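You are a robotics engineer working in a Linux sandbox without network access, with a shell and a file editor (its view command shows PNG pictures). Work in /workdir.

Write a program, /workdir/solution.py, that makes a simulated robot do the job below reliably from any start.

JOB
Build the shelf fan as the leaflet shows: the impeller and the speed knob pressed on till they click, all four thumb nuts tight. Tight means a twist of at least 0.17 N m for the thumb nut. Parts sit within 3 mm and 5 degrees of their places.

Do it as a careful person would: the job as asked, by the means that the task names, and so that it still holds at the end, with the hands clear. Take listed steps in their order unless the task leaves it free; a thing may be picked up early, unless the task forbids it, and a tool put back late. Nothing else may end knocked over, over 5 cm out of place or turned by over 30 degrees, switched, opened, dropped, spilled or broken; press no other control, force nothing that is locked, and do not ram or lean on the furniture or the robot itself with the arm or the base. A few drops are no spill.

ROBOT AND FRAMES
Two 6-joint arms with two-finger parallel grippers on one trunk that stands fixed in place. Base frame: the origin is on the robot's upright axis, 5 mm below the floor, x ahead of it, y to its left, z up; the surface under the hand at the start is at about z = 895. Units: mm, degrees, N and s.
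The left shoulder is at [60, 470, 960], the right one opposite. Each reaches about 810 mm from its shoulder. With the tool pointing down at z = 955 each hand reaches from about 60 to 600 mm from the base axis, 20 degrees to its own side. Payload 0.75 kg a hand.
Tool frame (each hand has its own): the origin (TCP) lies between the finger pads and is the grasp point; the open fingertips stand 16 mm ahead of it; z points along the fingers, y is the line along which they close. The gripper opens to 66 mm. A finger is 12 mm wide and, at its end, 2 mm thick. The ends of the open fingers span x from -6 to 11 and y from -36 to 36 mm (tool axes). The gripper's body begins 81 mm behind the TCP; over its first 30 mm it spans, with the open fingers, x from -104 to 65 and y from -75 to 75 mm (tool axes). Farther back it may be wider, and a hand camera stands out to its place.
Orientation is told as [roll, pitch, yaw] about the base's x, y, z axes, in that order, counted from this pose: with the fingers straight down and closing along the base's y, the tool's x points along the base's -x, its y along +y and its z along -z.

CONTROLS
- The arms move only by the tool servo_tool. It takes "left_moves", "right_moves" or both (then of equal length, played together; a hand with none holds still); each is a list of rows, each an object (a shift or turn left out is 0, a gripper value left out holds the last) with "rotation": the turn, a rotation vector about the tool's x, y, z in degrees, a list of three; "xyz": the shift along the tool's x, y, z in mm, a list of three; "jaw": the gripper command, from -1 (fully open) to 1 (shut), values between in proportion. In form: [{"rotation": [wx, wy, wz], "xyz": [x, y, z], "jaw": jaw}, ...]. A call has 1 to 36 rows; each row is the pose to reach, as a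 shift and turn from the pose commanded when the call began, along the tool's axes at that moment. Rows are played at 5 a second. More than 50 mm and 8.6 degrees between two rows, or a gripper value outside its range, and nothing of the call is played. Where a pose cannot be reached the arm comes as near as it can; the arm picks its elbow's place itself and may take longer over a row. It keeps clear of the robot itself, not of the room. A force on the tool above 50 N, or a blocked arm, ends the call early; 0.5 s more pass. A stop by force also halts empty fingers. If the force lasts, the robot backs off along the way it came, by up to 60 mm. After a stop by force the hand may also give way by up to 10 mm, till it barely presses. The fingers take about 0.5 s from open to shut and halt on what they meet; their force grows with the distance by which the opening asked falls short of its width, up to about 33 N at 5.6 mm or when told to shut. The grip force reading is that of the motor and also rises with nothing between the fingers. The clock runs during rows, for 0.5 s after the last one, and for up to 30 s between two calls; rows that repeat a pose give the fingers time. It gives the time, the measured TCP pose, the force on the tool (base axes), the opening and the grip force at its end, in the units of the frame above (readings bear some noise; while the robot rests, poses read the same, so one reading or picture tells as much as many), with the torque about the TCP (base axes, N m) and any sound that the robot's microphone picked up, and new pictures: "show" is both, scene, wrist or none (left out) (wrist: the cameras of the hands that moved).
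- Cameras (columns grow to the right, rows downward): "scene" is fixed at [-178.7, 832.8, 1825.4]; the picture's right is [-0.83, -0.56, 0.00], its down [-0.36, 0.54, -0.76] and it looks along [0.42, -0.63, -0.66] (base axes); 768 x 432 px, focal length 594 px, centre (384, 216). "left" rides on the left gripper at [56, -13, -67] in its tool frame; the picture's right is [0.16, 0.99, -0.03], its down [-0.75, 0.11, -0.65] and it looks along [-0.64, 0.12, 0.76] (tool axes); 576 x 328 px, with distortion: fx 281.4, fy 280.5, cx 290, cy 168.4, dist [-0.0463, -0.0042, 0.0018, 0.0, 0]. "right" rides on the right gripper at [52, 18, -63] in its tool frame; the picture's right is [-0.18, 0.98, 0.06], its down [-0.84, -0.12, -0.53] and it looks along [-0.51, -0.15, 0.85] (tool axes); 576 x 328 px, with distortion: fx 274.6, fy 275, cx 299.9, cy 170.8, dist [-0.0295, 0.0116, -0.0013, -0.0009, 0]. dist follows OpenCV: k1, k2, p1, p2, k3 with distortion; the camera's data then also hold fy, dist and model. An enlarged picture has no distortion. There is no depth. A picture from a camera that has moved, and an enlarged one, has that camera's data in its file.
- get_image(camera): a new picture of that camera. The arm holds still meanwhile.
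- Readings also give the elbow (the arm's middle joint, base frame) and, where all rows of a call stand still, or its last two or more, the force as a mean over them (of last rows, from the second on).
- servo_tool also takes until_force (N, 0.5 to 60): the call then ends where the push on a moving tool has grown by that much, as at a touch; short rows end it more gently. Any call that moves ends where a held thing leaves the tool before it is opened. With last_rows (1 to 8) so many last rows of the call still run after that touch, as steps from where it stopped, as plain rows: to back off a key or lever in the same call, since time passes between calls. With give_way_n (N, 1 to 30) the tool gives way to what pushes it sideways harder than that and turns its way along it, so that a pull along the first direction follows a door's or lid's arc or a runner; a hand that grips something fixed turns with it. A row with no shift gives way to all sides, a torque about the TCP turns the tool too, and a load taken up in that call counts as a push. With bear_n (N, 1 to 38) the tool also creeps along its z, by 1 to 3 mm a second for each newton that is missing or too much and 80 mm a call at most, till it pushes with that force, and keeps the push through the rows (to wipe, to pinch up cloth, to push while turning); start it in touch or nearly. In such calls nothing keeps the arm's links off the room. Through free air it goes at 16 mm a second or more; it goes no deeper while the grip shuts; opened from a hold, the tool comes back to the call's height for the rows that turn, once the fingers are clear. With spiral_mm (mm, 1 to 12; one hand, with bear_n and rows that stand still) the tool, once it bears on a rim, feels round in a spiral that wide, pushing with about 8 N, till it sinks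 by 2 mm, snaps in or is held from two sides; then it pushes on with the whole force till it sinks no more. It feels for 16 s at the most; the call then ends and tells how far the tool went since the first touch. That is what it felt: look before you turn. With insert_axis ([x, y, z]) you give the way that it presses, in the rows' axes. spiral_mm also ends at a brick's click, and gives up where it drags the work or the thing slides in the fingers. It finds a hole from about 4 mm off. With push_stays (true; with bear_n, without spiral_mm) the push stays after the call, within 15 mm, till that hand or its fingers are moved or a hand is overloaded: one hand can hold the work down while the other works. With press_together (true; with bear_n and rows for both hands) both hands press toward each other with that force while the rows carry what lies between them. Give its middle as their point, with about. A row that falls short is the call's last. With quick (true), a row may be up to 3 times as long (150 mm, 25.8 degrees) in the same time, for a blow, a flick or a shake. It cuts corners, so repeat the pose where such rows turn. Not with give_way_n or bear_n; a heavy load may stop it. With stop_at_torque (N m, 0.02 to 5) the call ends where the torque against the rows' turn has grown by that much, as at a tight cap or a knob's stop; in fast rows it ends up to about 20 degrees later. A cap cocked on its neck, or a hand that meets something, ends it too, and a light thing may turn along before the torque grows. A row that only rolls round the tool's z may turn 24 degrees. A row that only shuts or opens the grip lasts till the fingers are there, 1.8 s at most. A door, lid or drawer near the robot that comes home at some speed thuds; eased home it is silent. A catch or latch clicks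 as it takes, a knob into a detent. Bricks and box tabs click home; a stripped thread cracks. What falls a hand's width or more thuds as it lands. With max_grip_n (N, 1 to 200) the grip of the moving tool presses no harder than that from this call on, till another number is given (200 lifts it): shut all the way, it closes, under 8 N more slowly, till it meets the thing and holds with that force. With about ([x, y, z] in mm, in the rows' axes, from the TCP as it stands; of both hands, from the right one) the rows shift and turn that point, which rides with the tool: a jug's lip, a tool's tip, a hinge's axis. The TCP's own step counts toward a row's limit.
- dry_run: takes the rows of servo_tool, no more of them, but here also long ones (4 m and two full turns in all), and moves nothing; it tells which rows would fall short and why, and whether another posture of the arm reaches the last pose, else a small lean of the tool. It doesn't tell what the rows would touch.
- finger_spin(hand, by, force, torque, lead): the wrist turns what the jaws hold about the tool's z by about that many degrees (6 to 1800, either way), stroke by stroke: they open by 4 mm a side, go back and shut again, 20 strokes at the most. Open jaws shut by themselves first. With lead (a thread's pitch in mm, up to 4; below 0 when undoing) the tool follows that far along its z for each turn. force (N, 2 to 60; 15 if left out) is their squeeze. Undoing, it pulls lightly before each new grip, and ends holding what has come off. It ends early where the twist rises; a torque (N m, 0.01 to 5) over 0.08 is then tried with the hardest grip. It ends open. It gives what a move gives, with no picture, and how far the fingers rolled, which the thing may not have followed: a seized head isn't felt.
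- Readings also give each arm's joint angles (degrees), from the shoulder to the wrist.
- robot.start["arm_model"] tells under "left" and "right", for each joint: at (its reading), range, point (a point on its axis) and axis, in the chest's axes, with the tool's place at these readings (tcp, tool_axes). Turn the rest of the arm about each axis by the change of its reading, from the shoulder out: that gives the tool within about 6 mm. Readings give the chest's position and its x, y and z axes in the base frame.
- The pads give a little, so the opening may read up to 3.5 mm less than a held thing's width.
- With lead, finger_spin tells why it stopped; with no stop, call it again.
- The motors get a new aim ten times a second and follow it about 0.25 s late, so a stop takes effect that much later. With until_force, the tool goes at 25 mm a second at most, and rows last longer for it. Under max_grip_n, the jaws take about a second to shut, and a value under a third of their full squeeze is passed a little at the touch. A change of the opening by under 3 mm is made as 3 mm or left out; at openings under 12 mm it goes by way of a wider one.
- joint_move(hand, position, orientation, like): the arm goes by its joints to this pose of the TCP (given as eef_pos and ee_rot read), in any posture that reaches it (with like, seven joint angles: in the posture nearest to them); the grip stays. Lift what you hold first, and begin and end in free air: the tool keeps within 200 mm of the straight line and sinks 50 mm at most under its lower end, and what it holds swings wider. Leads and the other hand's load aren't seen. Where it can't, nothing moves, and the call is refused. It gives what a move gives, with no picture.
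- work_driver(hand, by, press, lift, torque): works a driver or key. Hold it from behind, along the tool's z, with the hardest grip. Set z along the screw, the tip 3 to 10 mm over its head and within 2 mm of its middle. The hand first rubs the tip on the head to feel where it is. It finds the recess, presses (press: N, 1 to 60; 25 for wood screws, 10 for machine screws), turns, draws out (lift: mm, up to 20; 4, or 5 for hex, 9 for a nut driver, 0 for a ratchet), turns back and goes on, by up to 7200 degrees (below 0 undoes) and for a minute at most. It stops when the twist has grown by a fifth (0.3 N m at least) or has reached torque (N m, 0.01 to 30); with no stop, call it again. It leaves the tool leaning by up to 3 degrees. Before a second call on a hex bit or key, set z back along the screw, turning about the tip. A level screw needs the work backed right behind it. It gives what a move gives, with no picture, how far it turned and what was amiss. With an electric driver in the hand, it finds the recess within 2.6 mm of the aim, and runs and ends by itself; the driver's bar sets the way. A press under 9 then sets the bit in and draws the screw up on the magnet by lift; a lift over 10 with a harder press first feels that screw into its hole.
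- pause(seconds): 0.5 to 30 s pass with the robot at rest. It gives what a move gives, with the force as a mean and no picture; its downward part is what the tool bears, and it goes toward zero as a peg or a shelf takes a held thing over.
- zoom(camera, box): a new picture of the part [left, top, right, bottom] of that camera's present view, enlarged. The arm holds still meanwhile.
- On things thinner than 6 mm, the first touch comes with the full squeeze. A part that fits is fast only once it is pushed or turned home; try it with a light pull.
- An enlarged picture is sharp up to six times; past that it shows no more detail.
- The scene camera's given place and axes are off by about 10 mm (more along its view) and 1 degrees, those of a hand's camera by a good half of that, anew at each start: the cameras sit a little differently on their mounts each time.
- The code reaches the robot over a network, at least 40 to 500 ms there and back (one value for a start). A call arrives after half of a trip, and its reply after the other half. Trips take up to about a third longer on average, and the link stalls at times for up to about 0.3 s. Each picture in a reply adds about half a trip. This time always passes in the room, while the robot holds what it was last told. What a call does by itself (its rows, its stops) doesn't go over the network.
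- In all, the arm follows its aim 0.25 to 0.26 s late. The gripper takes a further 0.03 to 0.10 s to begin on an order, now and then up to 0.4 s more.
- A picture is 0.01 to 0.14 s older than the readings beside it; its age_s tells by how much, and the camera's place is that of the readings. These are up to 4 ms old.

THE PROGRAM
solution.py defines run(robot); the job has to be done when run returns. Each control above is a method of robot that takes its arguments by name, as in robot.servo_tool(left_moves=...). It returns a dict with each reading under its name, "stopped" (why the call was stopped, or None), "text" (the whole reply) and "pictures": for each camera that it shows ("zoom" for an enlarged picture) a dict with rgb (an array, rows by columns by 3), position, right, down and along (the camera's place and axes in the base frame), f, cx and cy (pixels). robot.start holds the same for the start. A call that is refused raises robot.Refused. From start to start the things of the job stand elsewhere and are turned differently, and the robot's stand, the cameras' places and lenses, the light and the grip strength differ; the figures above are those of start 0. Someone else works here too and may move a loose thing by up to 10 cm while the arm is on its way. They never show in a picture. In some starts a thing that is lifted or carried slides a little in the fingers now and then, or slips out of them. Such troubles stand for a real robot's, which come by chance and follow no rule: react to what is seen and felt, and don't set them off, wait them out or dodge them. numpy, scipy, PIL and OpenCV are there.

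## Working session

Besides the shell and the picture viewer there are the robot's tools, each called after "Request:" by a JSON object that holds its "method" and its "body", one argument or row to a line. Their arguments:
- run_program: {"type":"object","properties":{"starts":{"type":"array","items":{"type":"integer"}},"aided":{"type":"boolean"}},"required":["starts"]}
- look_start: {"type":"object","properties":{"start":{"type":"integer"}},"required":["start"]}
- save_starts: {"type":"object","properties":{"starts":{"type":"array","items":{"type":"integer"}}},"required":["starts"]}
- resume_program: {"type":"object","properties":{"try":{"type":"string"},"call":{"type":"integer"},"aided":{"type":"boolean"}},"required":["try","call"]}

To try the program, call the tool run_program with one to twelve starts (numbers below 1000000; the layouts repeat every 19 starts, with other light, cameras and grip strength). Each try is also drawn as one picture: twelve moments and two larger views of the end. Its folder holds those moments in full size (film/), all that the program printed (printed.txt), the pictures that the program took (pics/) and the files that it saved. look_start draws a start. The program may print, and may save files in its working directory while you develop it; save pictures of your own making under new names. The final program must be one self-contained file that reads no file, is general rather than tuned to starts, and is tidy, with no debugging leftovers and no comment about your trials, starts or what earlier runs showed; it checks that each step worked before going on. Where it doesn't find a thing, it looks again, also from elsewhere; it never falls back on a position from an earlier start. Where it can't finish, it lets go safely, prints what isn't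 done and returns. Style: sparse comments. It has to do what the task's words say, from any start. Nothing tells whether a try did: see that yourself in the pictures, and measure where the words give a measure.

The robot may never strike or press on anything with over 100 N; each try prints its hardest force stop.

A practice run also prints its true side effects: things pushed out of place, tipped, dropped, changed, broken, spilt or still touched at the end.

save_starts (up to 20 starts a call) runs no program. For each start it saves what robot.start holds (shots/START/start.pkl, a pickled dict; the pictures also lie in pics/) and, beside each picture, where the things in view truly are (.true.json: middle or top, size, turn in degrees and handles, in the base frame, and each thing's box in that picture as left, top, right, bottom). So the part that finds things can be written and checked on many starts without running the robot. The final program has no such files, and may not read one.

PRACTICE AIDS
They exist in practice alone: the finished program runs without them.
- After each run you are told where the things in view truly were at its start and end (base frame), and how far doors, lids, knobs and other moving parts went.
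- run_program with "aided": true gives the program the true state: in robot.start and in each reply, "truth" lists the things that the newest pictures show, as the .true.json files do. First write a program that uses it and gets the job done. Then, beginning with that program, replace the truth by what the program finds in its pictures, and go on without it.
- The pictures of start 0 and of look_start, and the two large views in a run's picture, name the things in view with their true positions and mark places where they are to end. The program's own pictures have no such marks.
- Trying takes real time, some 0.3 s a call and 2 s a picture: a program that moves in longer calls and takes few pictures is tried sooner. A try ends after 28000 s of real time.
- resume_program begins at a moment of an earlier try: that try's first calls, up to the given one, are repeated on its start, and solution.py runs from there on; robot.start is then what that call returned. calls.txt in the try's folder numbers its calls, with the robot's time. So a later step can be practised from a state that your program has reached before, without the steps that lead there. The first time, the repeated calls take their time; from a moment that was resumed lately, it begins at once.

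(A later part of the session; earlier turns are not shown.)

```bash
cd /workdir && cat src/f_find.py src/g_plan.py
```

```text
# ---------------------------------------------------------------- finding the parts

class Chart:
    """The pictures laid onto level planes over the bench."""

    CELL = 1.5

    def __init__(self, views, low=(190, -640), high=(740, 640)):
        self.views, self.low = views, np.array(low, float)
        self.grid = np.stack(np.meshgrid(*[np.arange(a, b, self.CELL) for a, b in zip(low, high)], indexing="ij"), -1)
        self.pictures = [np.dstack([v.rgb, np.uint8(255) * ~v.finger_mask()]) for v in views]

    def place(self, cell, z):
        return np.r_[self.grid[tuple(cell)], z]

    def laid(self, z):
        """Each picture on the plane at this height, and the weight of each of its cells."""
        size = self.grid.shape[1::-1]
        coarse = np.dstack([self.grid, np.full(self.grid.shape[:2], z)])[4::8, 4::8]
        for view, picture in zip(self.views, self.pictures):
            K = np.array([[view.f, 0, view.centre[0]], [0, view.f, view.centre[1]], [0, 0, 1]])
            H = K @ view.pose.R.T @ np.c_[self.CELL * Y, self.CELL * X, np.r_[self.low, z] - view.pose.p]
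            flat = cv2.warpPerspective(picture, H, size, flags=cv2.INTER_LINEAR | cv2.WARP_INVERSE_MAP)
            sharpness = view.f * (view.pose.p[2] - z) / norm(coarse - view.pose.p) ** 2
            weight = np.clip(2 * sharpness - 0.3, 0, 1) * (view.pose.local(coarse)[..., 2] > 30)
            valid = cv2.erode(flat[..., 3], np.ones((5, 5))) == 255
            yield flat[..., :3].astype(np.float32), cv2.resize(weight.astype(np.float32), size) * valid

    def mean(self, z, measure):
        total, weights = 0, 0.5
        for rgb, weight in self.laid(z):
            total, weights = total + measure(rgb) * weight, weights + weight
        return total / weights

    def edges(self, z):
        """Edge strength as a complex number whose angle is twice that of the edge's normal."""
        def measure(rgb):
            gx, gy = cv2.Sobel(rgb, -1, 0, 1, scale=1 / 8), cv2.Sobel(rgb, -1, 1, 0, scale=1 / 8)
            field = (gx * gx - gy * gy) @ np.ones(3, np.float32) + 2j * ((gx * gy) @ np.ones(3, np.float32))
            return field / (np.abs(field) + 60)
        return self.mean(z, measure)

    def likeness(self, edges, shape, scale, yaw, low, high):
        """How well the shape's level edges between two heights fit the field, at every place."""
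        samples = shape.edges[(shape.edges[:, 2] > low) & (shape.edges[:, 2] < high) & (shape.edges[:, 6] == 0)]
        points, tangents = samples[:, :3] @ turn(Z * yaw).T * scale, samples[:, 3:6] @ turn(Z * yaw).T
        cells = np.round(points[:, :2] / self.CELL).astype(int)
        pattern = np.zeros(2 * np.abs(cells).max(0) + 1, np.complex64)
        np.add.at(pattern, tuple((cells + np.abs(cells).max(0)).T), -(tangents[:, 0] + 1j * tangents[:, 1]) ** 2)
        return sum(cv2.filter2D(part(edges), -1, part(pattern), borderType=cv2.BORDER_CONSTANT)
                   for part in (np.real, np.imag)) / len(samples)

    def peaks(self, score, least, most):
        cells = np.argwhere((score == maximum_filter(score, 13)) & (score > least))
        return cells[np.argsort(-score[tuple(cells.T)])[:most]]


def blue(rgb):
    return np.clip((rgb[..., 2] - np.maximum(rgb[..., 0], rgb[..., 1])) / (rgb[..., 2] + 20) * 6 - 0.7, 0, 1)


def warm(rgb):
    return np.clip((rgb[..., 0] + rgb[..., 1] - 2 * rgb[..., 2]) / (rgb[..., 0] + rgb[..., 1] + 40) * 7 - 2, 0, 1)


def dark(rgb):
    return np.clip((125 - rgb.max(-1)) / 40, 0, 1)


def blobs(colour, radius):
    inner, outer = (cv2.GaussianBlur(colour, (0, 0), k * radius / Chart.CELL) for k in (0.55, 1.6))
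    return inner - outer


def nearest_views(views, point, count=8):
    seeing = [v for v in views if v.frames(point) and not v.behind_hands(point)]
    return sorted(seeing, key=lambda v: norm(v.pose.p - point) / v.f)[:count]


class Kit:
    """Where the plate and the parts are."""

    CONTENTS = {IMPELLER: 1, FRAME: 1, GUARD: 1, SPACER: 4, NUT: 4, KNOB: 1}
    COLOURS = {SPACER: blue, NUT: warm, KNOB: dark}

    def __init__(self, chart):
        self.plate = self.find_plate(chart)
        self.board = Part(BOARD, Pose(self.plate.at(BOARD_MIDDLE), self.plate.pose.R), self.scale)
        self.parts = [self.plate]

    @property
    def scale(self):
        return self.plate.scale

    def all(self, shape):
        return [part for part in self.parts if part.shape is shape]

    def missing(self, shape):
        return self.CONTENTS[shape] - len(self.all(shape))

    def off_board(self, point):
        return (np.abs(self.board.pose.local(point)[..., :2]) - BOARD_HALF * self.scale).max(-1)

    def resting(self, point, yaw=0.0):
        """The pose of a part that stands upright under this point."""
        x, y, _ = self.board.pose.local(point)
        z = -BOARD_THICKNESS * self.scale * (self.off_board(point) > 0)
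        return Pose(self.board.pose((x, y, z)), self.board.pose.R @ turn(Z * (yaw - self.board.pose.yaw)))

    @staticmethod
    def find_plate(chart):
        layers = sorted(((z, chart.edges(z)) for z in range(880, 922, 3)), key=lambda l: -(np.abs(l[1]) ** 4).sum())
        guesses = []
        for z, edges in layers[:2]:
            lie = np.angle((edges ** 2 * np.abs(edges) ** 2).sum(), deg=True) / 4
            for yaw in lie + np.add.outer((0, 90), (-3, -1.5, 0, 1.5, 3)).ravel():
                for scale in np.arange(0.9, 1.08, 0.02):
                    score = chart.likeness(edges, PLATE, scale, yaw, 0, 5)
                    cell = np.unravel_index(score.argmax(), score.shape)
                    guesses.append((score.max(), chart.place(cell, z - PLATE_TOP), yaw, scale))
        _, place, yaw, scale = max(guesses, key=lambda guess: guess[0])
        fits = [Fit([Part(PLATE, Pose(place, turn(Z * (yaw + half))), scale)], freedom(1.5, 1.5, 0.1, 0.7, 0.012),
                    nearest_views(chart.views, place, 12)).search(5).refine() for half in (0, 180)]
        best = max(fits, key=lambda fit: fit.quality)
        if best.quality < 0.33:
            raise Trouble("the wall plate was not found")
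        return best.parts[0]

    def candidates(self, chart, shape):
        top = MOTOR_TOP if shape is FRAME else EYE_TOP if shape is GUARD else shape.height
        level = self.board.pose.p[2] + (top - 1) * self.scale
        if shape in self.COLOURS:
            colour = chart.mean(level - 5, self.COLOURS[shape])
            rims = [chart.likeness(chart.edges(level - drop), shape, self.scale, 0, top - 2, top + 2)
                    for drop in (0, BOARD_THICKNESS * self.scale)]
            score = blobs(colour, shape.radius) + np.maximum(*rims) * cv2.GaussianBlur(colour, (0, 0), 3)
            return [self.resting(chart.place(cell, level)) for cell in chart.peaks(score, 0.2, 14)]
        edges, yaws = chart.edges(level), np.arange(0, 90, 2.5) if shape.square else [0]
        scores = np.array([chart.likeness(edges, shape, self.scale, yaw, top - 3, top + 3) for yaw in yaws])
        if shape is not GUARD:
            scores += 2 * blobs(chart.mean(level - 5, warm), 15 if shape is FRAME else 50)
        if shape is FRAME:
            edges = chart.edges(self.board.pose.p[2] + FRAME.height * self.scale)
            scores += [3 * chart.likeness(edges, shape, self.scale, yaw, 35, 40) for yaw in yaws]
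        return [self.resting(chart.place(cell, level), yaws[scores[:, cell[0], cell[1]].argmax()])
                for cell in chart.peaks(scores.max(0), 0.2, 3)]

    def overlaps(self, part):
        for other in self.parts:
            gap = norm((part.middle - other.middle)[:2])
            if gap < (0.8 if other.shape in (GUARD, FRAME, PLATE) else 1.0) * min(other.shape.radius, 80) * self.scale:
                return True
        return self.plate.distance(part.pose.p + Z) < 2

    def find(self, chart, shape):
        """Adds what the chart shows of the missing parts of this shape."""
        for pose in self.candidates(chart, shape):
            part = Part(shape, pose, self.scale)
            if self.missing(shape) and not self.overlaps(part):
                fit = self.locate(part, nearest_views(chart.views, part.middle, 6))
                part.q = fit.quality, fit.evidence
                if fit.quality > 0.33 and not self.overlaps(part):
                    self.parts.append(part)

    def locate(self, part, views):
        """Fits a loose part near its supposed place: standing, or else tilted or lying."""
        def attempt(pose, free):
            return Fit([Part(part.shape, pose, self.scale)], free, views, others).search(5).refine()

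        others, middle = [p for p in self.parts if p is not part], part.middle
        standing, beyond = self.resting(middle, part.pose.yaw), self.off_board(middle)
        best = attempt(standing, freedom(2, 0.3, 0.2, 1))
        if abs(beyond) < 14:
            other_level = standing.shifted(Z * np.sign(beyond) * BOARD_THICKNESS * self.scale)
            best = max(best, attempt(other_level, freedom(2, 0.3, 0.2, 1)), key=lambda fit: fit.quality)
        axes = [part.pose.axis]
        if part.shape in self.COLOURS and best.quality < 0.47:
            axes += [turn(toward(a) * tilt)[:, 2] for tilt in (35, 90) for a in range(0, 360, 45)] + [-0.999 * Z + X / 99]
        least = best.quality + 0.04
        for axis in axes:
            R = turn_between(standing.axis, axis) @ standing.R
            fit = attempt(Pose(middle - R[:, 2] * part.shape.height * self.scale / 2, R),
                          freedom(1.5, 2, *[110 / part.shape.radius] * 2))
            if fit.quality > least:
                best, least = fit, fit.quality
        part.pose = best.parts[0].pose
        if part.shape is SPACER and part.pose.tilt > 90:
            part.pose = part.pose.turned(180 * part.pose.R[:, 0], part.middle)
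        return best

    def adjust(self, views, calibration):
        """Refines the calibration, the kit's size and the board's level together."""
        parts = [part for part in self.parts if self.off_board(part.pose.p) < -12]
        free = np.zeros((len(parts), 7, 4 + 3 * len(parts)))
        for i, part in enumerate(parts):
            part.pose = self.resting(part.pose.p, part.pose.yaw)
            free[i, :, :4] = freedom(lift=2, tilt=0.3, scale=0.005)
            free[i, 2, 1:3] = np.radians(0.3) * np.cross([X, Y], part.pose.p - self.plate.pose.p)[:, 2]
            free[i, :, 4 + 3 * i:7 + 3 * i] = freedom(shift=1.5, yaw=1)
        fit = Fit(parts, free.reshape(7 * len(parts), -1), views, self.parts, calibration).refine((0.8, 0.5, 0.3, 0.2))
        self.board = Part(BOARD, Pose(self.plate.at(BOARD_MIDDLE), self.plate.pose.R), self.scale)
        for part in self.parts:
            part.scale = self.scale
        return fit


# ---------------------------------------------------------------- planning grasps

LEANS = (0, 6, 12, 17, 22, 26, 30, 34, 37, 40)
HOVER = 5.0


def hand_points(arm, width):
    """Points on the hand's outside, in tool axes."""
    points = []
    for back in np.r_[0:40:3, 40:98:7]:
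        inner, half = width / 2 + 0.11 * min(back, 45), np.interp(back, [0, 60], [5.5, 28])
        thickness = np.interp(back, [0, 32, 42, 60], [2.5, 12.5, 21, 25])
        for y, spread in ((inner, half), (inner + thickness / 2, 0.9 * half), (inner + thickness, 0.8 * half)):
            points += [(TIP[0] + x, side * y, TIP[2] - back) for x in np.linspace(-spread, spread, 5) for side in (1, -1)]
    points += [(x, y, z) for x in (-36, 36) for y in range(-75, 76, 10) for z in (-81, -105, -130)]
    points += [(x, y, -81) for x in (-104, -85, -60, 50, 65) for y in range(-25, 26, 10)]
    camera = arm.rig.camera_mount(arm)
    return np.vstack([points, camera([(x, y, -2) for x in (-12, -4, 4, 12) for y in (-12, 0, 12)])])


def grasp(part, lean, azimuth):
    """The tool's pose in the part's axes."""
    sine, R = np.sin(np.radians(lean)), leaning(lean, azimuth)
    tip = Z * (part.shape.grip_above * part.scale + 1.5 + 5.5 * abs(sine)) + sine * toward(azimuth)
    return Pose(tip - R @ TIP, R)


class Seat:
    """Where a part belongs: its foot's place on the plate, and the height at which it first touches."""

    def __init__(self, plate, shape, at, height, entry):
        self.plate, self.shape, self.place, self.depth = plate, shape, np.r_[at, height], (entry - height) * plate.scale
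        self.part = None

    @property
    def pose(self):
        return Pose(self.plate.at(self.place), self.plate.pose.R)


class Spot:
    """A free place on the board."""

    def __init__(self, pose):
        self.pose, self.depth = pose, 0.0


class Plan:
    def __init__(self, arm, cost, pick, opening, target, yaw):
        self.arm, self.cost, self.pick, self.opening, self.target, self.yaw = arm, cost, pick, opening, target, yaw


class Planner:
    def __init__(self, rig, kit):
        self.rig, self.kit, self.hands = rig, kit, {}

    def clearance(self, arm, pose, width, part):
        if (arm, width) not in self.hands:
            self.hands[arm, width] = hand_points(arm, width)
        points = pose(self.hands[arm, width])
        low = points[self.kit.board.pose.local(points)[:, 2] < 95]
        table = self.kit.board.pose.local(points)[:, 2].min() + BOARD_THICKNESS * self.kit.scale
        gaps = [table + 6, self.kit.board.distance(points).min() + 3] if table > 0 else [table]
        gaps += [other.distance(low).min() for other in self.kit.parts
                 if other is not part and len(low) and norm(other.pose.p - pose.p) < other.shape.radius + 190]
        return min(gaps)

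    def effort(self, arm, pose, rise, width, part):
        """What it costs to come down on this pose from a height; infinite if it can't be done."""
        top = pose.shifted(Z * rise)
        if arm.stretch(top) > STRETCH or arm.stretch(pose) > STRETCH:
            return np.inf
        gap = min(self.clearance(arm, pose.shifted(Z * z), width, part) for z in (0, 12))
        q = arm.joints(pose) if gap > 0.5 else None
        if q is None or arm.joints(top, q) is None:
            return np.inf
        return (0.6 * max(0, arm.stretch(top) - 565) + 5 * max(0, 3.5 - gap)
                + 0.05 * abs(q[3]) + 0.04 * abs(q[5]) + 0.5 * max(0, 30 - q[4]))

    def picks(self, arm, part, lean, azimuths):
        """The cheapest way to take the part: cost, tool pose and opening."""
        best = np.inf, None, None
        for azimuth in azimuths:
            pose = part.pose * grasp(part, lean, azimuth)
            for spare, extra in ((12, 0), (6, 5)):
                opening = round(part.shape.grip_width * part.scale + spare)
                cost = self.effort(arm, pose, 25, opening, part) + extra
                best = min(best, (cost, pose, opening), key=lambda pick: pick[0])
                if cost < 5:
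                    break
        return best

    def places(self, arm, part, target, lean):
        """Cost and azimuth of the ways to hold the part at the target, cheapest first."""
        opening = round(part.shape.grip_width * part.scale + 8)
        straight = arm.azimuth(target.pose.p) - target.pose.yaw
        short = max(0, target.depth - 25) if part.shape is SPACER else 0
        swings = np.arange(-60, 61, 10)
        costs = np.array([self.effort(arm, target.pose.shifted(Z * short) * grasp(part, lean, straight + swing),
                                      target.depth - short + HOVER + 6, opening, part) for swing in swings])
        if part.shape is NUT and isinstance(target, Seat):
            costs += max(costs[np.abs(swings) <= 20]) + 1.5 * np.isinf(costs).sum()
        return sorted((cost, straight + swing) for cost, swing in zip(costs, swings) if cost < np.inf)

    def direct(self, part, target):
        """The best way to take the part and bring it to the target in one grip, or None."""
        best = Plan(None, np.inf, None, None, target, 0)
        for lean in LEANS:
            for arm in self.rig.arms:
                base = 0.3 * lean + 0.01 * lean ** 2
                places = self.places(arm, part, target, lean) if base < best.cost else []
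                for place_cost, azimuth in places[:6 if part.shape.square else 1]:
                    cost, pose, opening = self.picks(arm, part, lean, azimuth + np.arange(0, 360, 90 if part.shape.square else 15))
                    if base + place_cost + cost < best.cost:
                        best = Plan(arm, base + place_cost + cost, pose, opening, target, azimuth)
                        best.lean = lean
        return best if best.arm else None

    def spots(self, part):
        """Free places on the board for the part."""
        kit, radius = self.kit, part.shape.radius * part.scale
        half = BOARD_HALF * kit.scale - max(25, 0.55 * radius)
        grid = [(u, v, 1) for u in np.linspace(-half[0], half[0], 45) for v in np.linspace(-half[1], half[1], 15)]
        points = kit.board.pose(grid)
        gaps = [kit.plate.distance(points) - 12]
        gaps += [norm((points - other.pose.p)[:, :2]) - other.shape.radius * kit.scale
                 for other in kit.parts if other not in (part, kit.plate)]
        return [Spot(kit.resting(point)) for point in points[np.min(gaps, 0) > max(radius + 4, 32)]]

    def by_way_of_board(self, part, target):
        """A plan that sets the part down where an arm can take it on to the target."""
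        def reach(point):
            return [norm(point - arm.chain.shoulder) for arm in self.rig.arms]

        arms = [np.argmin(reach(part.pose.p)), np.argmin(reach(target.pose.p))]
        spots = sorted(self.spots(part), key=lambda spot: np.abs(np.take(reach(spot.pose.p), arms) - 480).max())
        for spot in spots[:12:2]:
            first = self.direct(part, spot)
            if first:
                now, part.pose = part.pose, spot.pose.turned(Z * (first.yaw - azimuth_of(part.pose.inverse() * first.pick)))
                second, part.pose = self.direct(part, target), now
                if second:
                    first.cost += second.cost
                    return first
        return None


def azimuth_of(tool):
    return heading(tool.R[:, 1]) - 90
```

```bash
cd /workdir && cat src/h_job.py dev/log.py dev/m_a.py mk.sh env.py last.sh; ls runs; cat runs/012_start4/printed.txt | head -150
```

```text
# ---------------------------------------------------------------- the job

class Job:
    def __init__(self, robot):
        self.rig = Rig(robot)

    @property
    def height(self):
        """The tool's height for crossing the bench."""
        return self.kit.board.pose.p[2] + 125

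    def get_bearings(self):
        rig = self.rig
        views = survey(rig)
        rig.feel_friction()
        self.calibration = Calibration(rig.arms)
        self.calibration.fit(views)
        chart = Chart(views)
        kit = self.kit = Kit(chart)
        for shape in kit.CONTENTS:
            kit.find(chart, shape)
        self.planner = Planner(rig, kit)
        for arm in rig.arms[::-1]:
            views += [self.look(arm, kit.plate.at((u, 0, 25)), 100, swing) for u, swing in ((0, -25), (-35, 25))]
        fit = kit.adjust(views, self.calibration)
        note('adjust', fit.quality, kit.scale, [a.slack for a in rig.arms], [s.name for s in kit.CONTENTS if kit.missing(s)])
        self.views = views

    def make_way(self, arm):
        """Draws the other arm back to its own side."""
        other = self.rig.other(arm)
        rest = Pose((260, 400 * other.sign, self.height + 60), leaning(0, -20 * other.sign))
        if norm(other.pose.p - rest.p) > 30:
            other.travel(rest, self.height)

    def nearer_arm(self, point):
        return min(self.rig.arms, key=lambda arm: norm(point - arm.chain.shoulder))

    def look(self, arm, point, radius, swing=0, lean=0):
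        """Takes the camera to where it sees the point past the fingertips; returns a close-up."""
        camera = self.rig.camera_mount(arm).p
        for slant in range(lean, 46, 5):
            R = leaning(slant, arm.azimuth(point) + swing)
            sight = R @ unit(TIP + X * (10 + radius / 4) - camera)
            distance = max(110 + radius, (point[2] - (R @ camera)[2] - self.height + 15) / sight[2])
            pose = Pose(point - R @ camera - distance * sight, R)
            if arm.joints(pose) is not None:
                break
        self.make_way(arm)
        arm.travel(arm.drawn_in(pose), self.height, OPENING)
        return self.rig.close_up(arm, point, radius)

    def inspect(self, part):
        """Looks closely at a loose part; says whether it is still there."""
        arm, middle = self.nearer_arm(part.middle), part.middle
        views = [self.look(arm, middle, part.shape.radius + 14, swing, lean) for swing, lean in ((35, 20), (-15, 0))]
        fit = self.kit.locate(part, views)
        show('inspect', fit)
        return fit.quality > 0.35

    def pick(self, part, plan):
        arm, pose = plan.arm, plan.pick
        self.make_way(arm)
        above = pose.shifted(Z * (part.shape.height - part.shape.grip_above + 5))
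        arm.travel(arm.drawn_in(above), self.height, plan.opening)
        above = pose.shifted(Z * 12)
        arm.settle(above, 1.0, 3)
        arm.go(pose, above, 4)
        note('at pick', pose.step_to(arm.pose), arm.force)
        fit = Fit([part], freedom(1, 0.2, 0.1, 0.5), [self.rig.close_up(arm, part.middle, part.shape.radius + 8)],
                  self.kit.parts).search(3).refine()
        show('before', fit)
        arm.grip(0)
        self.hold = arm.pose.inverse() * part.pose
        note('width', arm.width, arm.force, pose.step_to(arm.pose))
        arm.go(arm.drawn_in(pose.shifted(25 * Z)), pose, 10)
        self.check_hold(arm, part)

    def check_hold(self, arm, part):
        """Measures how the part sits in the fingers."""
        if arm.width < part.shape.grip_width * part.scale - 7:
            raise Lost(f"the {part.shape.name} slipped out of the fingers")
        part.pose = before = arm.pose * self.hold
        view = self.rig.close_up(arm, part.middle, part.shape.radius + 6)
        fit = Fit([part], freedom(1, 1, 3, 1), [view]).search(4).refine()
        show('hold', fit)
        note('   moved in hand', before.step_to(part.pose), arm.width)
        self.hold = arm.pose.inverse() * part.pose

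    def tool_at(self, part, plan, rise=0.0, swing=0.0):
        """The tool's pose that brings the held part to the target."""
        yaw = plan.yaw - azimuth_of(self.hold.inverse()) + swing
        if part.shape.square and isinstance(plan.target, Seat):
            yaw = 90 * round(yaw / 90)
        return plan.target.pose * Pose(Z * rise, turn(Z * yaw)) * self.hold.inverse()

    def line_up(self, part, plan):
        arm, rise = plan.arm, plan.target.depth + HOVER
        arm.travel(arm.drawn_in(self.tool_at(part, plan, rise + 12)), self.height)
        self.check_hold(arm, part)
        arm.settle(self.tool_at(part, plan, rise))

import pickle as _pk, time as _time, os as _os, copy as _copy
np.set_printoptions(precision=2,suppress=True,linewidth=200)
class Log:
    def __init__(s,robot):
        s.r=robot;s.log=[];s.Refused=robot.Refused;s.start=robot.start;s.truth=robot.start.get('truth',[]);s.t=0
    def __getattr__(s,n):
        if n.startswith('__'):raise AttributeError(n)
        def f(**k):
            d=getattr(s.r,n)(**k)
            if 'truth' in d:s.truth=d['truth']
            s.t=d.get('time_s',s.t)
            s.log.append((n,k,{a:b for a,b in d.items() if a!='pictures'}))
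            if n not in('zoom','get_image'):
                if d['stopped']:print('   >> STOPPED',d['stopped'])
                for l in d['text'].split('\n'):
                    if not l.startswith(('time_s','left_','right_','chest')) and 'joints allow' not in l and 'as a mean' not in l:print('   >>',len(s.log),l)
            return d
        return f
    def save(s): _pk.dump(({a:b for a,b in s.start.items() if a!='pictures'},s.log),open('log.pkl','wb'))
def thing(n): return [t for t in LOG.truth if t['name'].endswith(n)]
class _P(_pk.Pickler):
    def persistent_id(s,o):
        if isinstance(o,Log):return 'LOG'
        if (isinstance(o,type) or callable(o)) and globals().get(getattr(o,'__name__',''),None) is o and getattr(o,'__module__','')==Pose.__module__:return o.__name__
class _U(_pk.Unpickler):
    def persistent_load(s,n): return globals().get(n)
def dump(o,f):
    with open(f,'wb') as g:_P(g).dump(o)
def load(f): return _U(open(f,'rb')).load()
def run(robot):
    global LOG
    LOG=Log(robot)
    try: main(LOG)
    finally: LOG.save()
def note(*a):print('%4d %5.0f'%(len(LOG.log),LOG.t) if 'LOG' in globals() else '',*[round(float(x),2) if isinstance(x,(float,np.floating)) else x for x in a],flush=True)
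def draw(view,parts,k=1,others=None):
    im=cv2.resize(view.rgb,None,fx=k,fy=k,interpolation=cv2.INTER_CUBIC)
    for p in parts:
        P=p.visible_edges(view,parts if others is None else others)[0]
        for u in ((view.project(P)+.5)*k-.5):cv2.circle(im,tuple((u*8).round().astype(int)),5,(0,255,0),-1,cv2.LINE_AA,3)
    return np.ascontiguousarray(im[::-1,::-1])
def show(tag,fit):
    note(tag,fit.parts[0].shape.name,'q',fit.quality,'ev',fit.evidence,fit.parts[0].pose.p,'tilt',fit.parts[0].pose.tilt,'wob',np.abs(fit.wobble).max())
    for i,v in enumerate(fit.views[:2]):cv2.imwrite('d%04d_%s%d.jpg'%(len(LOG.log),tag,i),draw(v,fit.parts,1,fit.others)[...,::-1])
def seats(kit):
    P=kit.plate
    return ([Seat(P,SPACER,FAN+c,PLATE_TOP,STUD_TOP) for c in CORNERS]+[Seat(P,FRAME,FAN,14.4,STUD_TOP),Seat(P,IMPELLER,FAN,21,38.9),Seat(P,GUARD,FAN,52.4,STUD_TOP)]
      +[Seat(P,NUT,FAN+c,55.9,STUD_TOP) for c in CORNERS]+[Seat(P,KNOB,SHAFT,27,SHAFT_TOP)])
def lower(job,part,plan,rises):
    arm=plan.arm
    for a,b in zip(rises,rises[1:]):
        arm.go(job.tool_at(part,plan,b),job.tool_at(part,plan,a),3 if a-b<16 else 6)
        note('  lower',b,plan.target.pose.local((arm.pose*job.hold).p),arm.force)
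def fetch(job,seat,used):
    kit=job.kit
    part=min([p for p in kit.all(seat.shape) if p not in used],key=lambda p:p.pose.tilt);used.append(part)
    for k in range(3):
        job.inspect(part);t=_time.time()
        plan=job.planner.direct(part,seat) or job.planner.by_way_of_board(part,seat)
        note('plan',plan.arm.side,plan.lean,plan.cost,type(plan.target).__name__,plan.target.pose.p,_time.time()-t)
        job.pick(part,plan);job.line_up(part,plan)
        if plan.target is seat:return part,plan
        lower(job,part,plan,[HOVER,-1]);plan.arm.grip(plan.arm.width+12);part.pose=plan.arm.pose*job.hold
        plan.arm.go(plan.arm.drawn_in(plan.arm.pose.shifted(Z*45)))
def main(robot):
    job=Job(robot);job.get_bearings();kit=job.kit;used=[]
    dump(job,'job0.pkl');note('dump0');job.views=None
    for seat in seats(kit)[:5]:
        part,plan=fetch(job,seat,used);arm=plan.arm;d=seat.depth
        low=0
        if seat.shape is SPACER:
            low=[z for z in range(0,45,4) if all(job.planner.clearance(arm,job.tool_at(part,plan,y),26,part)>2 for y in range(z,45,4))][0]
        lower(job,part,plan,[d+HOVER,d+.5,d-8,d-16,low])
        job.check_hold(arm,part)
        arm.grip(arm.width+10);arm.go(job.tool_at(part,plan,d+HOVER),job.tool_at(part,plan,low),20);part.pose=seat.pose
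        v=job.look(arm,kit.plate.at((-35,0,25)),90);p0=kit.plate.pose
        show('plate',Fit([kit.plate],freedom(1,.2,.1,.5),[v],kit.parts).search(3).refine());note('plate moved',p0.step_to(kit.plate.pose))
        part.pose=seat.pose;show('placed',Fit([part],freedom(.5,2,.5,.5),[job.rig.close_up(arm,part.middle,part.shape.radius+12)],kit.parts).search(4).refine());note('at',seat.pose.local(part.pose.p))
    dump(job,'job1.pkl');note('dump1')
cat src/*.py dev/log.py dev/$1.py > solution.py
import glob,pickle,time,sys,json
for _f in sorted(glob.glob('/workdir/src/*.py'))+['/workdir/dev/log.py']:exec(compile(open(_f).read(),_f,'exec'))
from mont import mont
View.other_tool=Pose()
d=$(ls -d runs/*|tail -1); echo $d; date; python3 mont.py $d/pics ${1:-3} ${2:-512} ${3:-1-9999}; cut -c1-${5:-260} $d/printed.txt | head -${4:-60}
002_start0
003_start0
004_start0
005_start7
006_start7
007_start7
008_start7
009_start17
009_start3
010_start0
010_start14
010_start15
010_start18
010_start5
010_start7
011_start19
011_start20
011_start21
011_start22
011_start23
011_start24
011_start25
011_start26
011_start27
011_start28
012_start3
012_start4
012_start7
  54    95 adjust 0.55 0.94 [array([0.36, 0.29, 0.51, 0.14, 0.15, 0.24]), array([0.37, 0.63, 0.47, 0.11, 0.1 , 0.27])] []
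  54    95 dump0
  58   109 inspect spacer q 0.7 ev 36.18 [264.91 319.16 879.46] tilt 0.55 wob 1.07
  58   109 plan left 30 21.79 Seat [484.95   3.78 888.06] 0.51
  60   116    settle [ 0.89 -0.16  0.46] [0.38 0.26 0.16]
  61   118 at pick [1.07 1.63 0.76 0.34 0.03 0.65] [-4.5  3.8  9.6]
  62   118 before spacer q 0.62 ev 15.63 [265.14 318.58 879.76] tilt 0.58 wob 1.11
  63   120 width 15.2 [-0.3  0.4  5. ] [ 0.62  0.43  0.86  0.14 -0.02  0.45]
  65   122 hold spacer q 0.62 ev 11.38 [264.59 320.02 904.48] tilt 1.17 wob 0.06
  65   122    moved in hand [-0.37  0.21  0.4   0.77  0.47 -0.  ] 15.2
  67   127 hold spacer q 0.64 ev 11.88 [484.53   2.98 961.81] tilt 0.83 wob 0.03
  67   127    moved in hand [-0.21  0.08 -0.15 -0.08  0.01  0.  ] 15.2
  68   131    settle [ 2.41  1.97 -4.72] [-0.22 -0.27 -0.12]
  69   134    settle [-0.33 -0.35 -4.71] [-0.28 -0.2   0.03]
  70   136    settle [-1.44 -0.21 -4.89] [-0.26 -0.8  -0.14]
  71   139    settle [0.81 0.15 1.29] [0.02 0.21 0.08]
  72   142    settle [-1.18  0.22 -0.28] [-0.14 -0.2  -0.03]
  73   145    settle [ 0.38 -0.65  1.27] [0.08 0.14 0.12]
  74   148    settle [ 0.55  0.59 -0.66] [-0.   -0.06 -0.02]
  75   149   lower 60.39 [-0.59  0.88 63.36] [ 1. -2.  1.]
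  76   151   lower 51.89 [ 0.47 -0.01 58.18] [1.2 0.3 5.2]
  77   152   lower 43.89 [ 1.16  0.61 58.09] [-1.4  2.7 10.6]
  78   155   lower 4 [ 1.28  0.36 11.44] [0.4 0.8 2. ]
  79   155 hold spacer q 0.42 ev 7.49 [485.09   3.   899.97] tilt 5.04 wob 0.07
  79   155    moved in hand [-0.3   0.47  0.47  2.81  4.23 -0.  ] 15.2
  83   162 plate wall plate q 0.6 ev 49.35 [436.42  20.95 886.27] tilt 0.48 wob 0.51
  83   162 plate moved [ 0.34 -0.13  0.14 -0.03 -0.   -0.07]
  84   162 placed spacer q 0.68 ev 15.1 [485.08   3.67 888.65] tilt 0.28 wob 0.11
  84   162 at [-0.08 -0.19  0.44]
  88   172 inspect spacer q 0.69 ev 35.61 [305.58 409.45 878.68] tilt 0.58 wob 1.16
  88   172 plan left 12 7.57 Seat [387.03   5.29 888.95] 0.27
  90   178    settle [-0.23  1.83 -0.56] [-0.03  0.01 -0.61]
  91   181    settle [ 0.    0.08 -1.1 ] [-0.06 -0.19 -0.21]
  92   183 at pick [-0.01  0.31  0.67  0.09 -0.01  0.18] [-0.6  2.   5.6]
  93   183 before spacer q 0.65 ev 16.42 [305.6  409.09 878.99] tilt 0.59 wob 1.15
  94   184 width 15.2 [-2.3  0.   7.8] [-0.22 -0.49  0.76 -0.01 -0.    0.16]
  96   186 hold spacer q 0.57 ev 10.62 [305.36 407.95 903.11] tilt 1.0 wob 0.14
  96   186    moved in hand [-0.55 -0.95  0.1   0.77  0.04 -0.  ] 15.2
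  98   192 hold spacer q 0.55 ev 9.9 [387.89   5.15 962.32] tilt 1.17 wob 0.05
  98   192    moved in hand [ 0.34 -0.17  0.35  0.25  0.16 -0.  ] 15.2
  99   195    settle [ 4.19  1.71 -4.63] [-0.18 -0.04 -0.59]
 100   198    settle [-1.57 -0.11 -5.68] [-0.4  -0.43  0.44]
 101   200    settle [-2.2   0.1   0.46] [-0.22 -0.31 -0.07]
 102   203    settle [-1.66 -0.95 -0.11] [-0.04 -0.06  0.22]
 103   206    settle [-0.12  0.02  0.2 ] [ 0.04  0.   -0.08]
 104   208   lower 60.39 [ 0.19 -0.54 63.87] [ 2.8 -2.5  1.8]
 105   209   lower 51.89 [ 0.57  0.01 54.29] [ 1.  -1.5  1.9]
 106   211   lower 43.89 [ 0.1  -0.6  46.09] [ 1.5 -2.8  1.3]
 107   213   lower 4 [ 0.82 -0.01 10.39] [0.  0.  1.4]
 108   213 hold spacer q 0.42 ev 7.87 [386.76   4.52 899.14] tilt 0.68 wob 0.05
 108   213    moved in hand [-0.33  0.02 -0.21 -0.07  0.01  0.  ] 15.2
 112   219 plate wall plate q 0.58 ev 47.21 [436.38  20.53 886.28] tilt 0.5 wob 0.19
 112   219 plate moved [-0.04 -0.41  0.01 -0.03  0.   -0.04]
 113   219 placed spacer q 0.69 ev 14.53 [386.85   4.84 890.54] tilt 0.43 wob 0.08
 113   219 at [ 0.08 -0.15  1.56]
 117   228 inspect spacer q 0.67 ev 34.65 [462.31 361.52 885.07] tilt 0.53 wob 1.48
 117   228 plan left 12 5.41 Seat [486.99 101.38 887.81] 0.23
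 119   234    settle [-0.2  -0.48 -0.4 ] [-0.07  0.02  0.11]
 120   236 at pick [-0.29 -0.57  0.44  0.18  0.17 -0.22] [ 0.7 -0.7  2. ]
 121   236 before spacer q 0.63 ev 15.93 [462.17 361.4  885.19] tilt 0.53 wob 0.45
 122   238 width 14.8 [-0.3  0.8  3.6] [-0.3  -1.36  0.53 -0.02  0.2  -0.06]
 124   240 hold spacer q 0.58 ev 10.18 [461.91 360.   905.96] tilt 1.32 wob 0.33
 124   240    moved in hand [-0.24 -2.2   0.03  1.08  0.06 -0.  ] 14.8
 126   244 hold spacer q 0.58 ev 10.11 [487.53 100.79 964.88] tilt 0.74 wob 0.07
 126   244    moved in hand [-0.14  0.44 -0.14 -0.12  0.4   0.  ] 14.8
 127   247    settle [ 2.96  1.71 -5.79] [-0.23 -0.05 -0.25]
 128   250    settle [-2.94  0.52 -4.75] [-0.59 -0.78  0.17]
 129   253    settle [-0.68 -0.42 -1.88] [-0.21 -0.18 -0.04]
 130   256    settle [-0.08 -0.64  1.56] [0.18 0.13 0.08]
 131   258    settle [ 0.21  0.4  -0.65] [ 0.12  0.06 -0.02]
 132   260   lower 60.39 [ 0.15  0.21 63.54] [ 2.3 -1.1  0.9]
 133   262   lower 51.89 [-0.19  1.21 58.38] [ 0.1 -1.4  2.3]
 134   263   lower 43.89 [-0.56  0.19 48.37] [ 1.2 -0.7  1.7]
 135   266   lower 4 [-0.13  0.42 11.55] [0.3 0.6 0.9]
 136   266 hold spacer q 0.43 ev 7.51 [487.78 100.9  899.41] tilt 0.44 wob 0.1
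 136   266    moved in hand [ 0.28 -0.65  0.05  0.14  0.18 -0.  ] 14.8
 140   272 plate wall plate q 0.56 ev 45.21 [436.54  20.82 886.27] tilt 0.49 wob 0.11
 140   272 plate moved [ 0.16  0.29 -0.02  0.01 -0.    0.01]
 141   272 placed spacer q 0.72 ev 15.75 [487.11 101.41 888.84] tilt 0.47 wob 0.17
 141   272 at [ 0.28 -0.02  1.03]
 145   281 inspect spacer q 0.71 ev 36.25 [438.6  327.71 885.23] tilt 0.55 wob 0.76
 145   281 plan left 0 0.31 Seat [388.89 103.43 888.56] 0.12
 147   287    settle [ 0.38  1.63 -0.41] [-0.06  0.05 -0.34]
 148   290    settle [ 0.42 -0.39  0.17] [ 0.09 -0.11  0.35]
 149   292 at pick [-0.42  0.3   1.15 -0.02  0.08  0.01] [ 0.9 -0.6  1.5]
 150   292 before spacer q 0.55 ev 14.31 [438.07 327.96 885.41] tilt 0.56 wob 0.65
 151   293 width 14.8 [ 1.5 -0.4  1. ] [-0.32  0.58  1.06  0.16  0.02  0.3 ]
 153   295 hold spacer q 0.52 ev 10.29 [438.01 327.65 906.08] tilt 1.82 wob 0.1
 153   295    moved in hand [ 0.16 -0.65 -0.05  0.9   0.51 -0.  ] 14.8
 155   299 hold spacer q 0.49 ev 9.22 [390.95 104.52 963.24] tilt 0.53 wob 0.05
 155   299    moved in hand [ 0.33  0.03  0.13 -0.39  0.09  0.  ] 14.8
 156   303    settle [ 1.23  0.22 -0.31] [ 0.13 -0.02 -0.16]
 157   305    settle [-0.24 -0.42  0.51] [-0.15  0.14  0.14]
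 158   308    settle [-0.46 -0.2  -0.89] [-0.22  0.07  0.05]
 159   311    settle [0.1  0.46 0.09] [-0.02 -0.15 -0.06]
 160   312   lower 60.39 [-0.89 -0.11 61.58] [ 0.7 -0.6  2.3]
 161   314   lower 51.89 [-0.03  0.33 53.57] [-0.5 -0.5  1.3]
 162   316   lower 43.89 [-0.53  0.25 45.88] [ 0.5 -0.2  2.9]
 163   318   lower 0 [-0.72 -0.41  0.9 ] [ 0.4 -0.4  2.2]
 164   318 hold spacer q 0.41 ev 7.99 [388.2  104.35 889.43] tilt 0.96 wob 0.04
 164   318    moved in hand [-0.29  0.19 -0.04  0.59  0.27 -0.  ] 14.8
 168   325 plate wall plate q 0.56 ev 45.1 [436.68  20.72 886.3 ] tilt 0.48 wob 0.11
 168   325 plate moved [ 0.14 -0.11  0.03  0.01 -0.01  0.03]
 169   325 placed spacer q 0.0 ev 0.0 [388.98 103.3  888.61] tilt 0.48 wob 0.0
 169   325 at [0. 0. 0.]
 173   333 inspect frame q 0.63 ev 98.12 [475.3  202.55 885.23] tilt 0.54 wob 0.98
 173   333 plan left 12 6.61 Seat [437.34  53.37 899.65] 0.25
 175   340    settle [-0.26  0.8  -1.46] [ 0.18 -0.17 -0.2 ]
 176   342    settle [ 1.34 -0.42  0.58] [0.05 0.26 0.03]
 177   345    settle [ 0.39  0.12 -0.03] [-0.03  0.05  0.04]
 178   347 at pick [-0.23 -0.49  0.72  0.03  0.1  -0.3 ] [-0.1 -1.1  2.2]
 179   347 before frame q 0.64 ev 43.23 [474.3  202.52 885.34] tilt 0.47 wob 0.39
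 180   349 width 28.1 [ 0.1 -1.4  1.7] [-0.02 -0.08  0.62  0.03  0.1  -0.2 ]
 182   350 hold frame q 0.66 ev 41.77 [473.9  204.1  900.81] tilt 1.4 wob 0.06
 182   350    moved in hand [-0.05 -0.28  0.43 -0.19 -0.15  0.07] 28.1
 184   354 hold frame q 0.58 ev 36.56 [436.13  52.27 963.74] tilt 0.45 wob 0.05
 184   354    moved in hand [-0.07  0.08 -0.31 -0.06 -0.08  0.07] 28.1
 185   357    settle [ 1.46  1.71 -4.44] [-0.28 -0.58 -0.42]
 186   360    settle [-0.01  0.62 -5.72] [-0.35 -0.37 -0.05]
 187   363    settle [-0.8  -0.6  -5.41] [-0.34 -0.23  0.23]
 188   366    settle [ 1.1   0.6  -1.68] [-0.39 -0.02 -0.31]
 189   369    settle [-0.19  0.03 -0.56] [-0.18  0.05 -0.19]
 190   370   lower 49.16 [ 0.88 -0.83 50.48] [ 4.4 -5.5 -0.2]
 191   372   lower 40.66 [ 0.86 -0.68 41.28] [ 3.4 -3.9  0.7]
 192   373   lower 32.66 [ 0.61 -0.37 33.49] [ 2.7 -2.3 -1. ]
 193   376   lower 0 [ 0.5  -0.12  9.95] [0.1 0.3 0. ]
 194   376 hold frame q 0.59 ev 37.44 [437.53  52.91 909.24] tilt 0.54 wob 0.05
 194   376    moved in hand [ 0.23 -0.01 -0.36  0.15 -0.02  0.01] 28.1
 198   381 plate wall plate q 0.7 ev 38.04 [436.55  20.31 886.44] tilt 0.47 wob 0.53
 198   381 plate moved [-0.13 -0.4   0.14  0.04  0.    0.  ]
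 199   381 placed frame q 0.56 ev 44.71 [437.8   52.58 900.06] tilt 0.33 wob 0.36
 199   381 at [0.37 0.59 0.25]
 199   381 dump1
```

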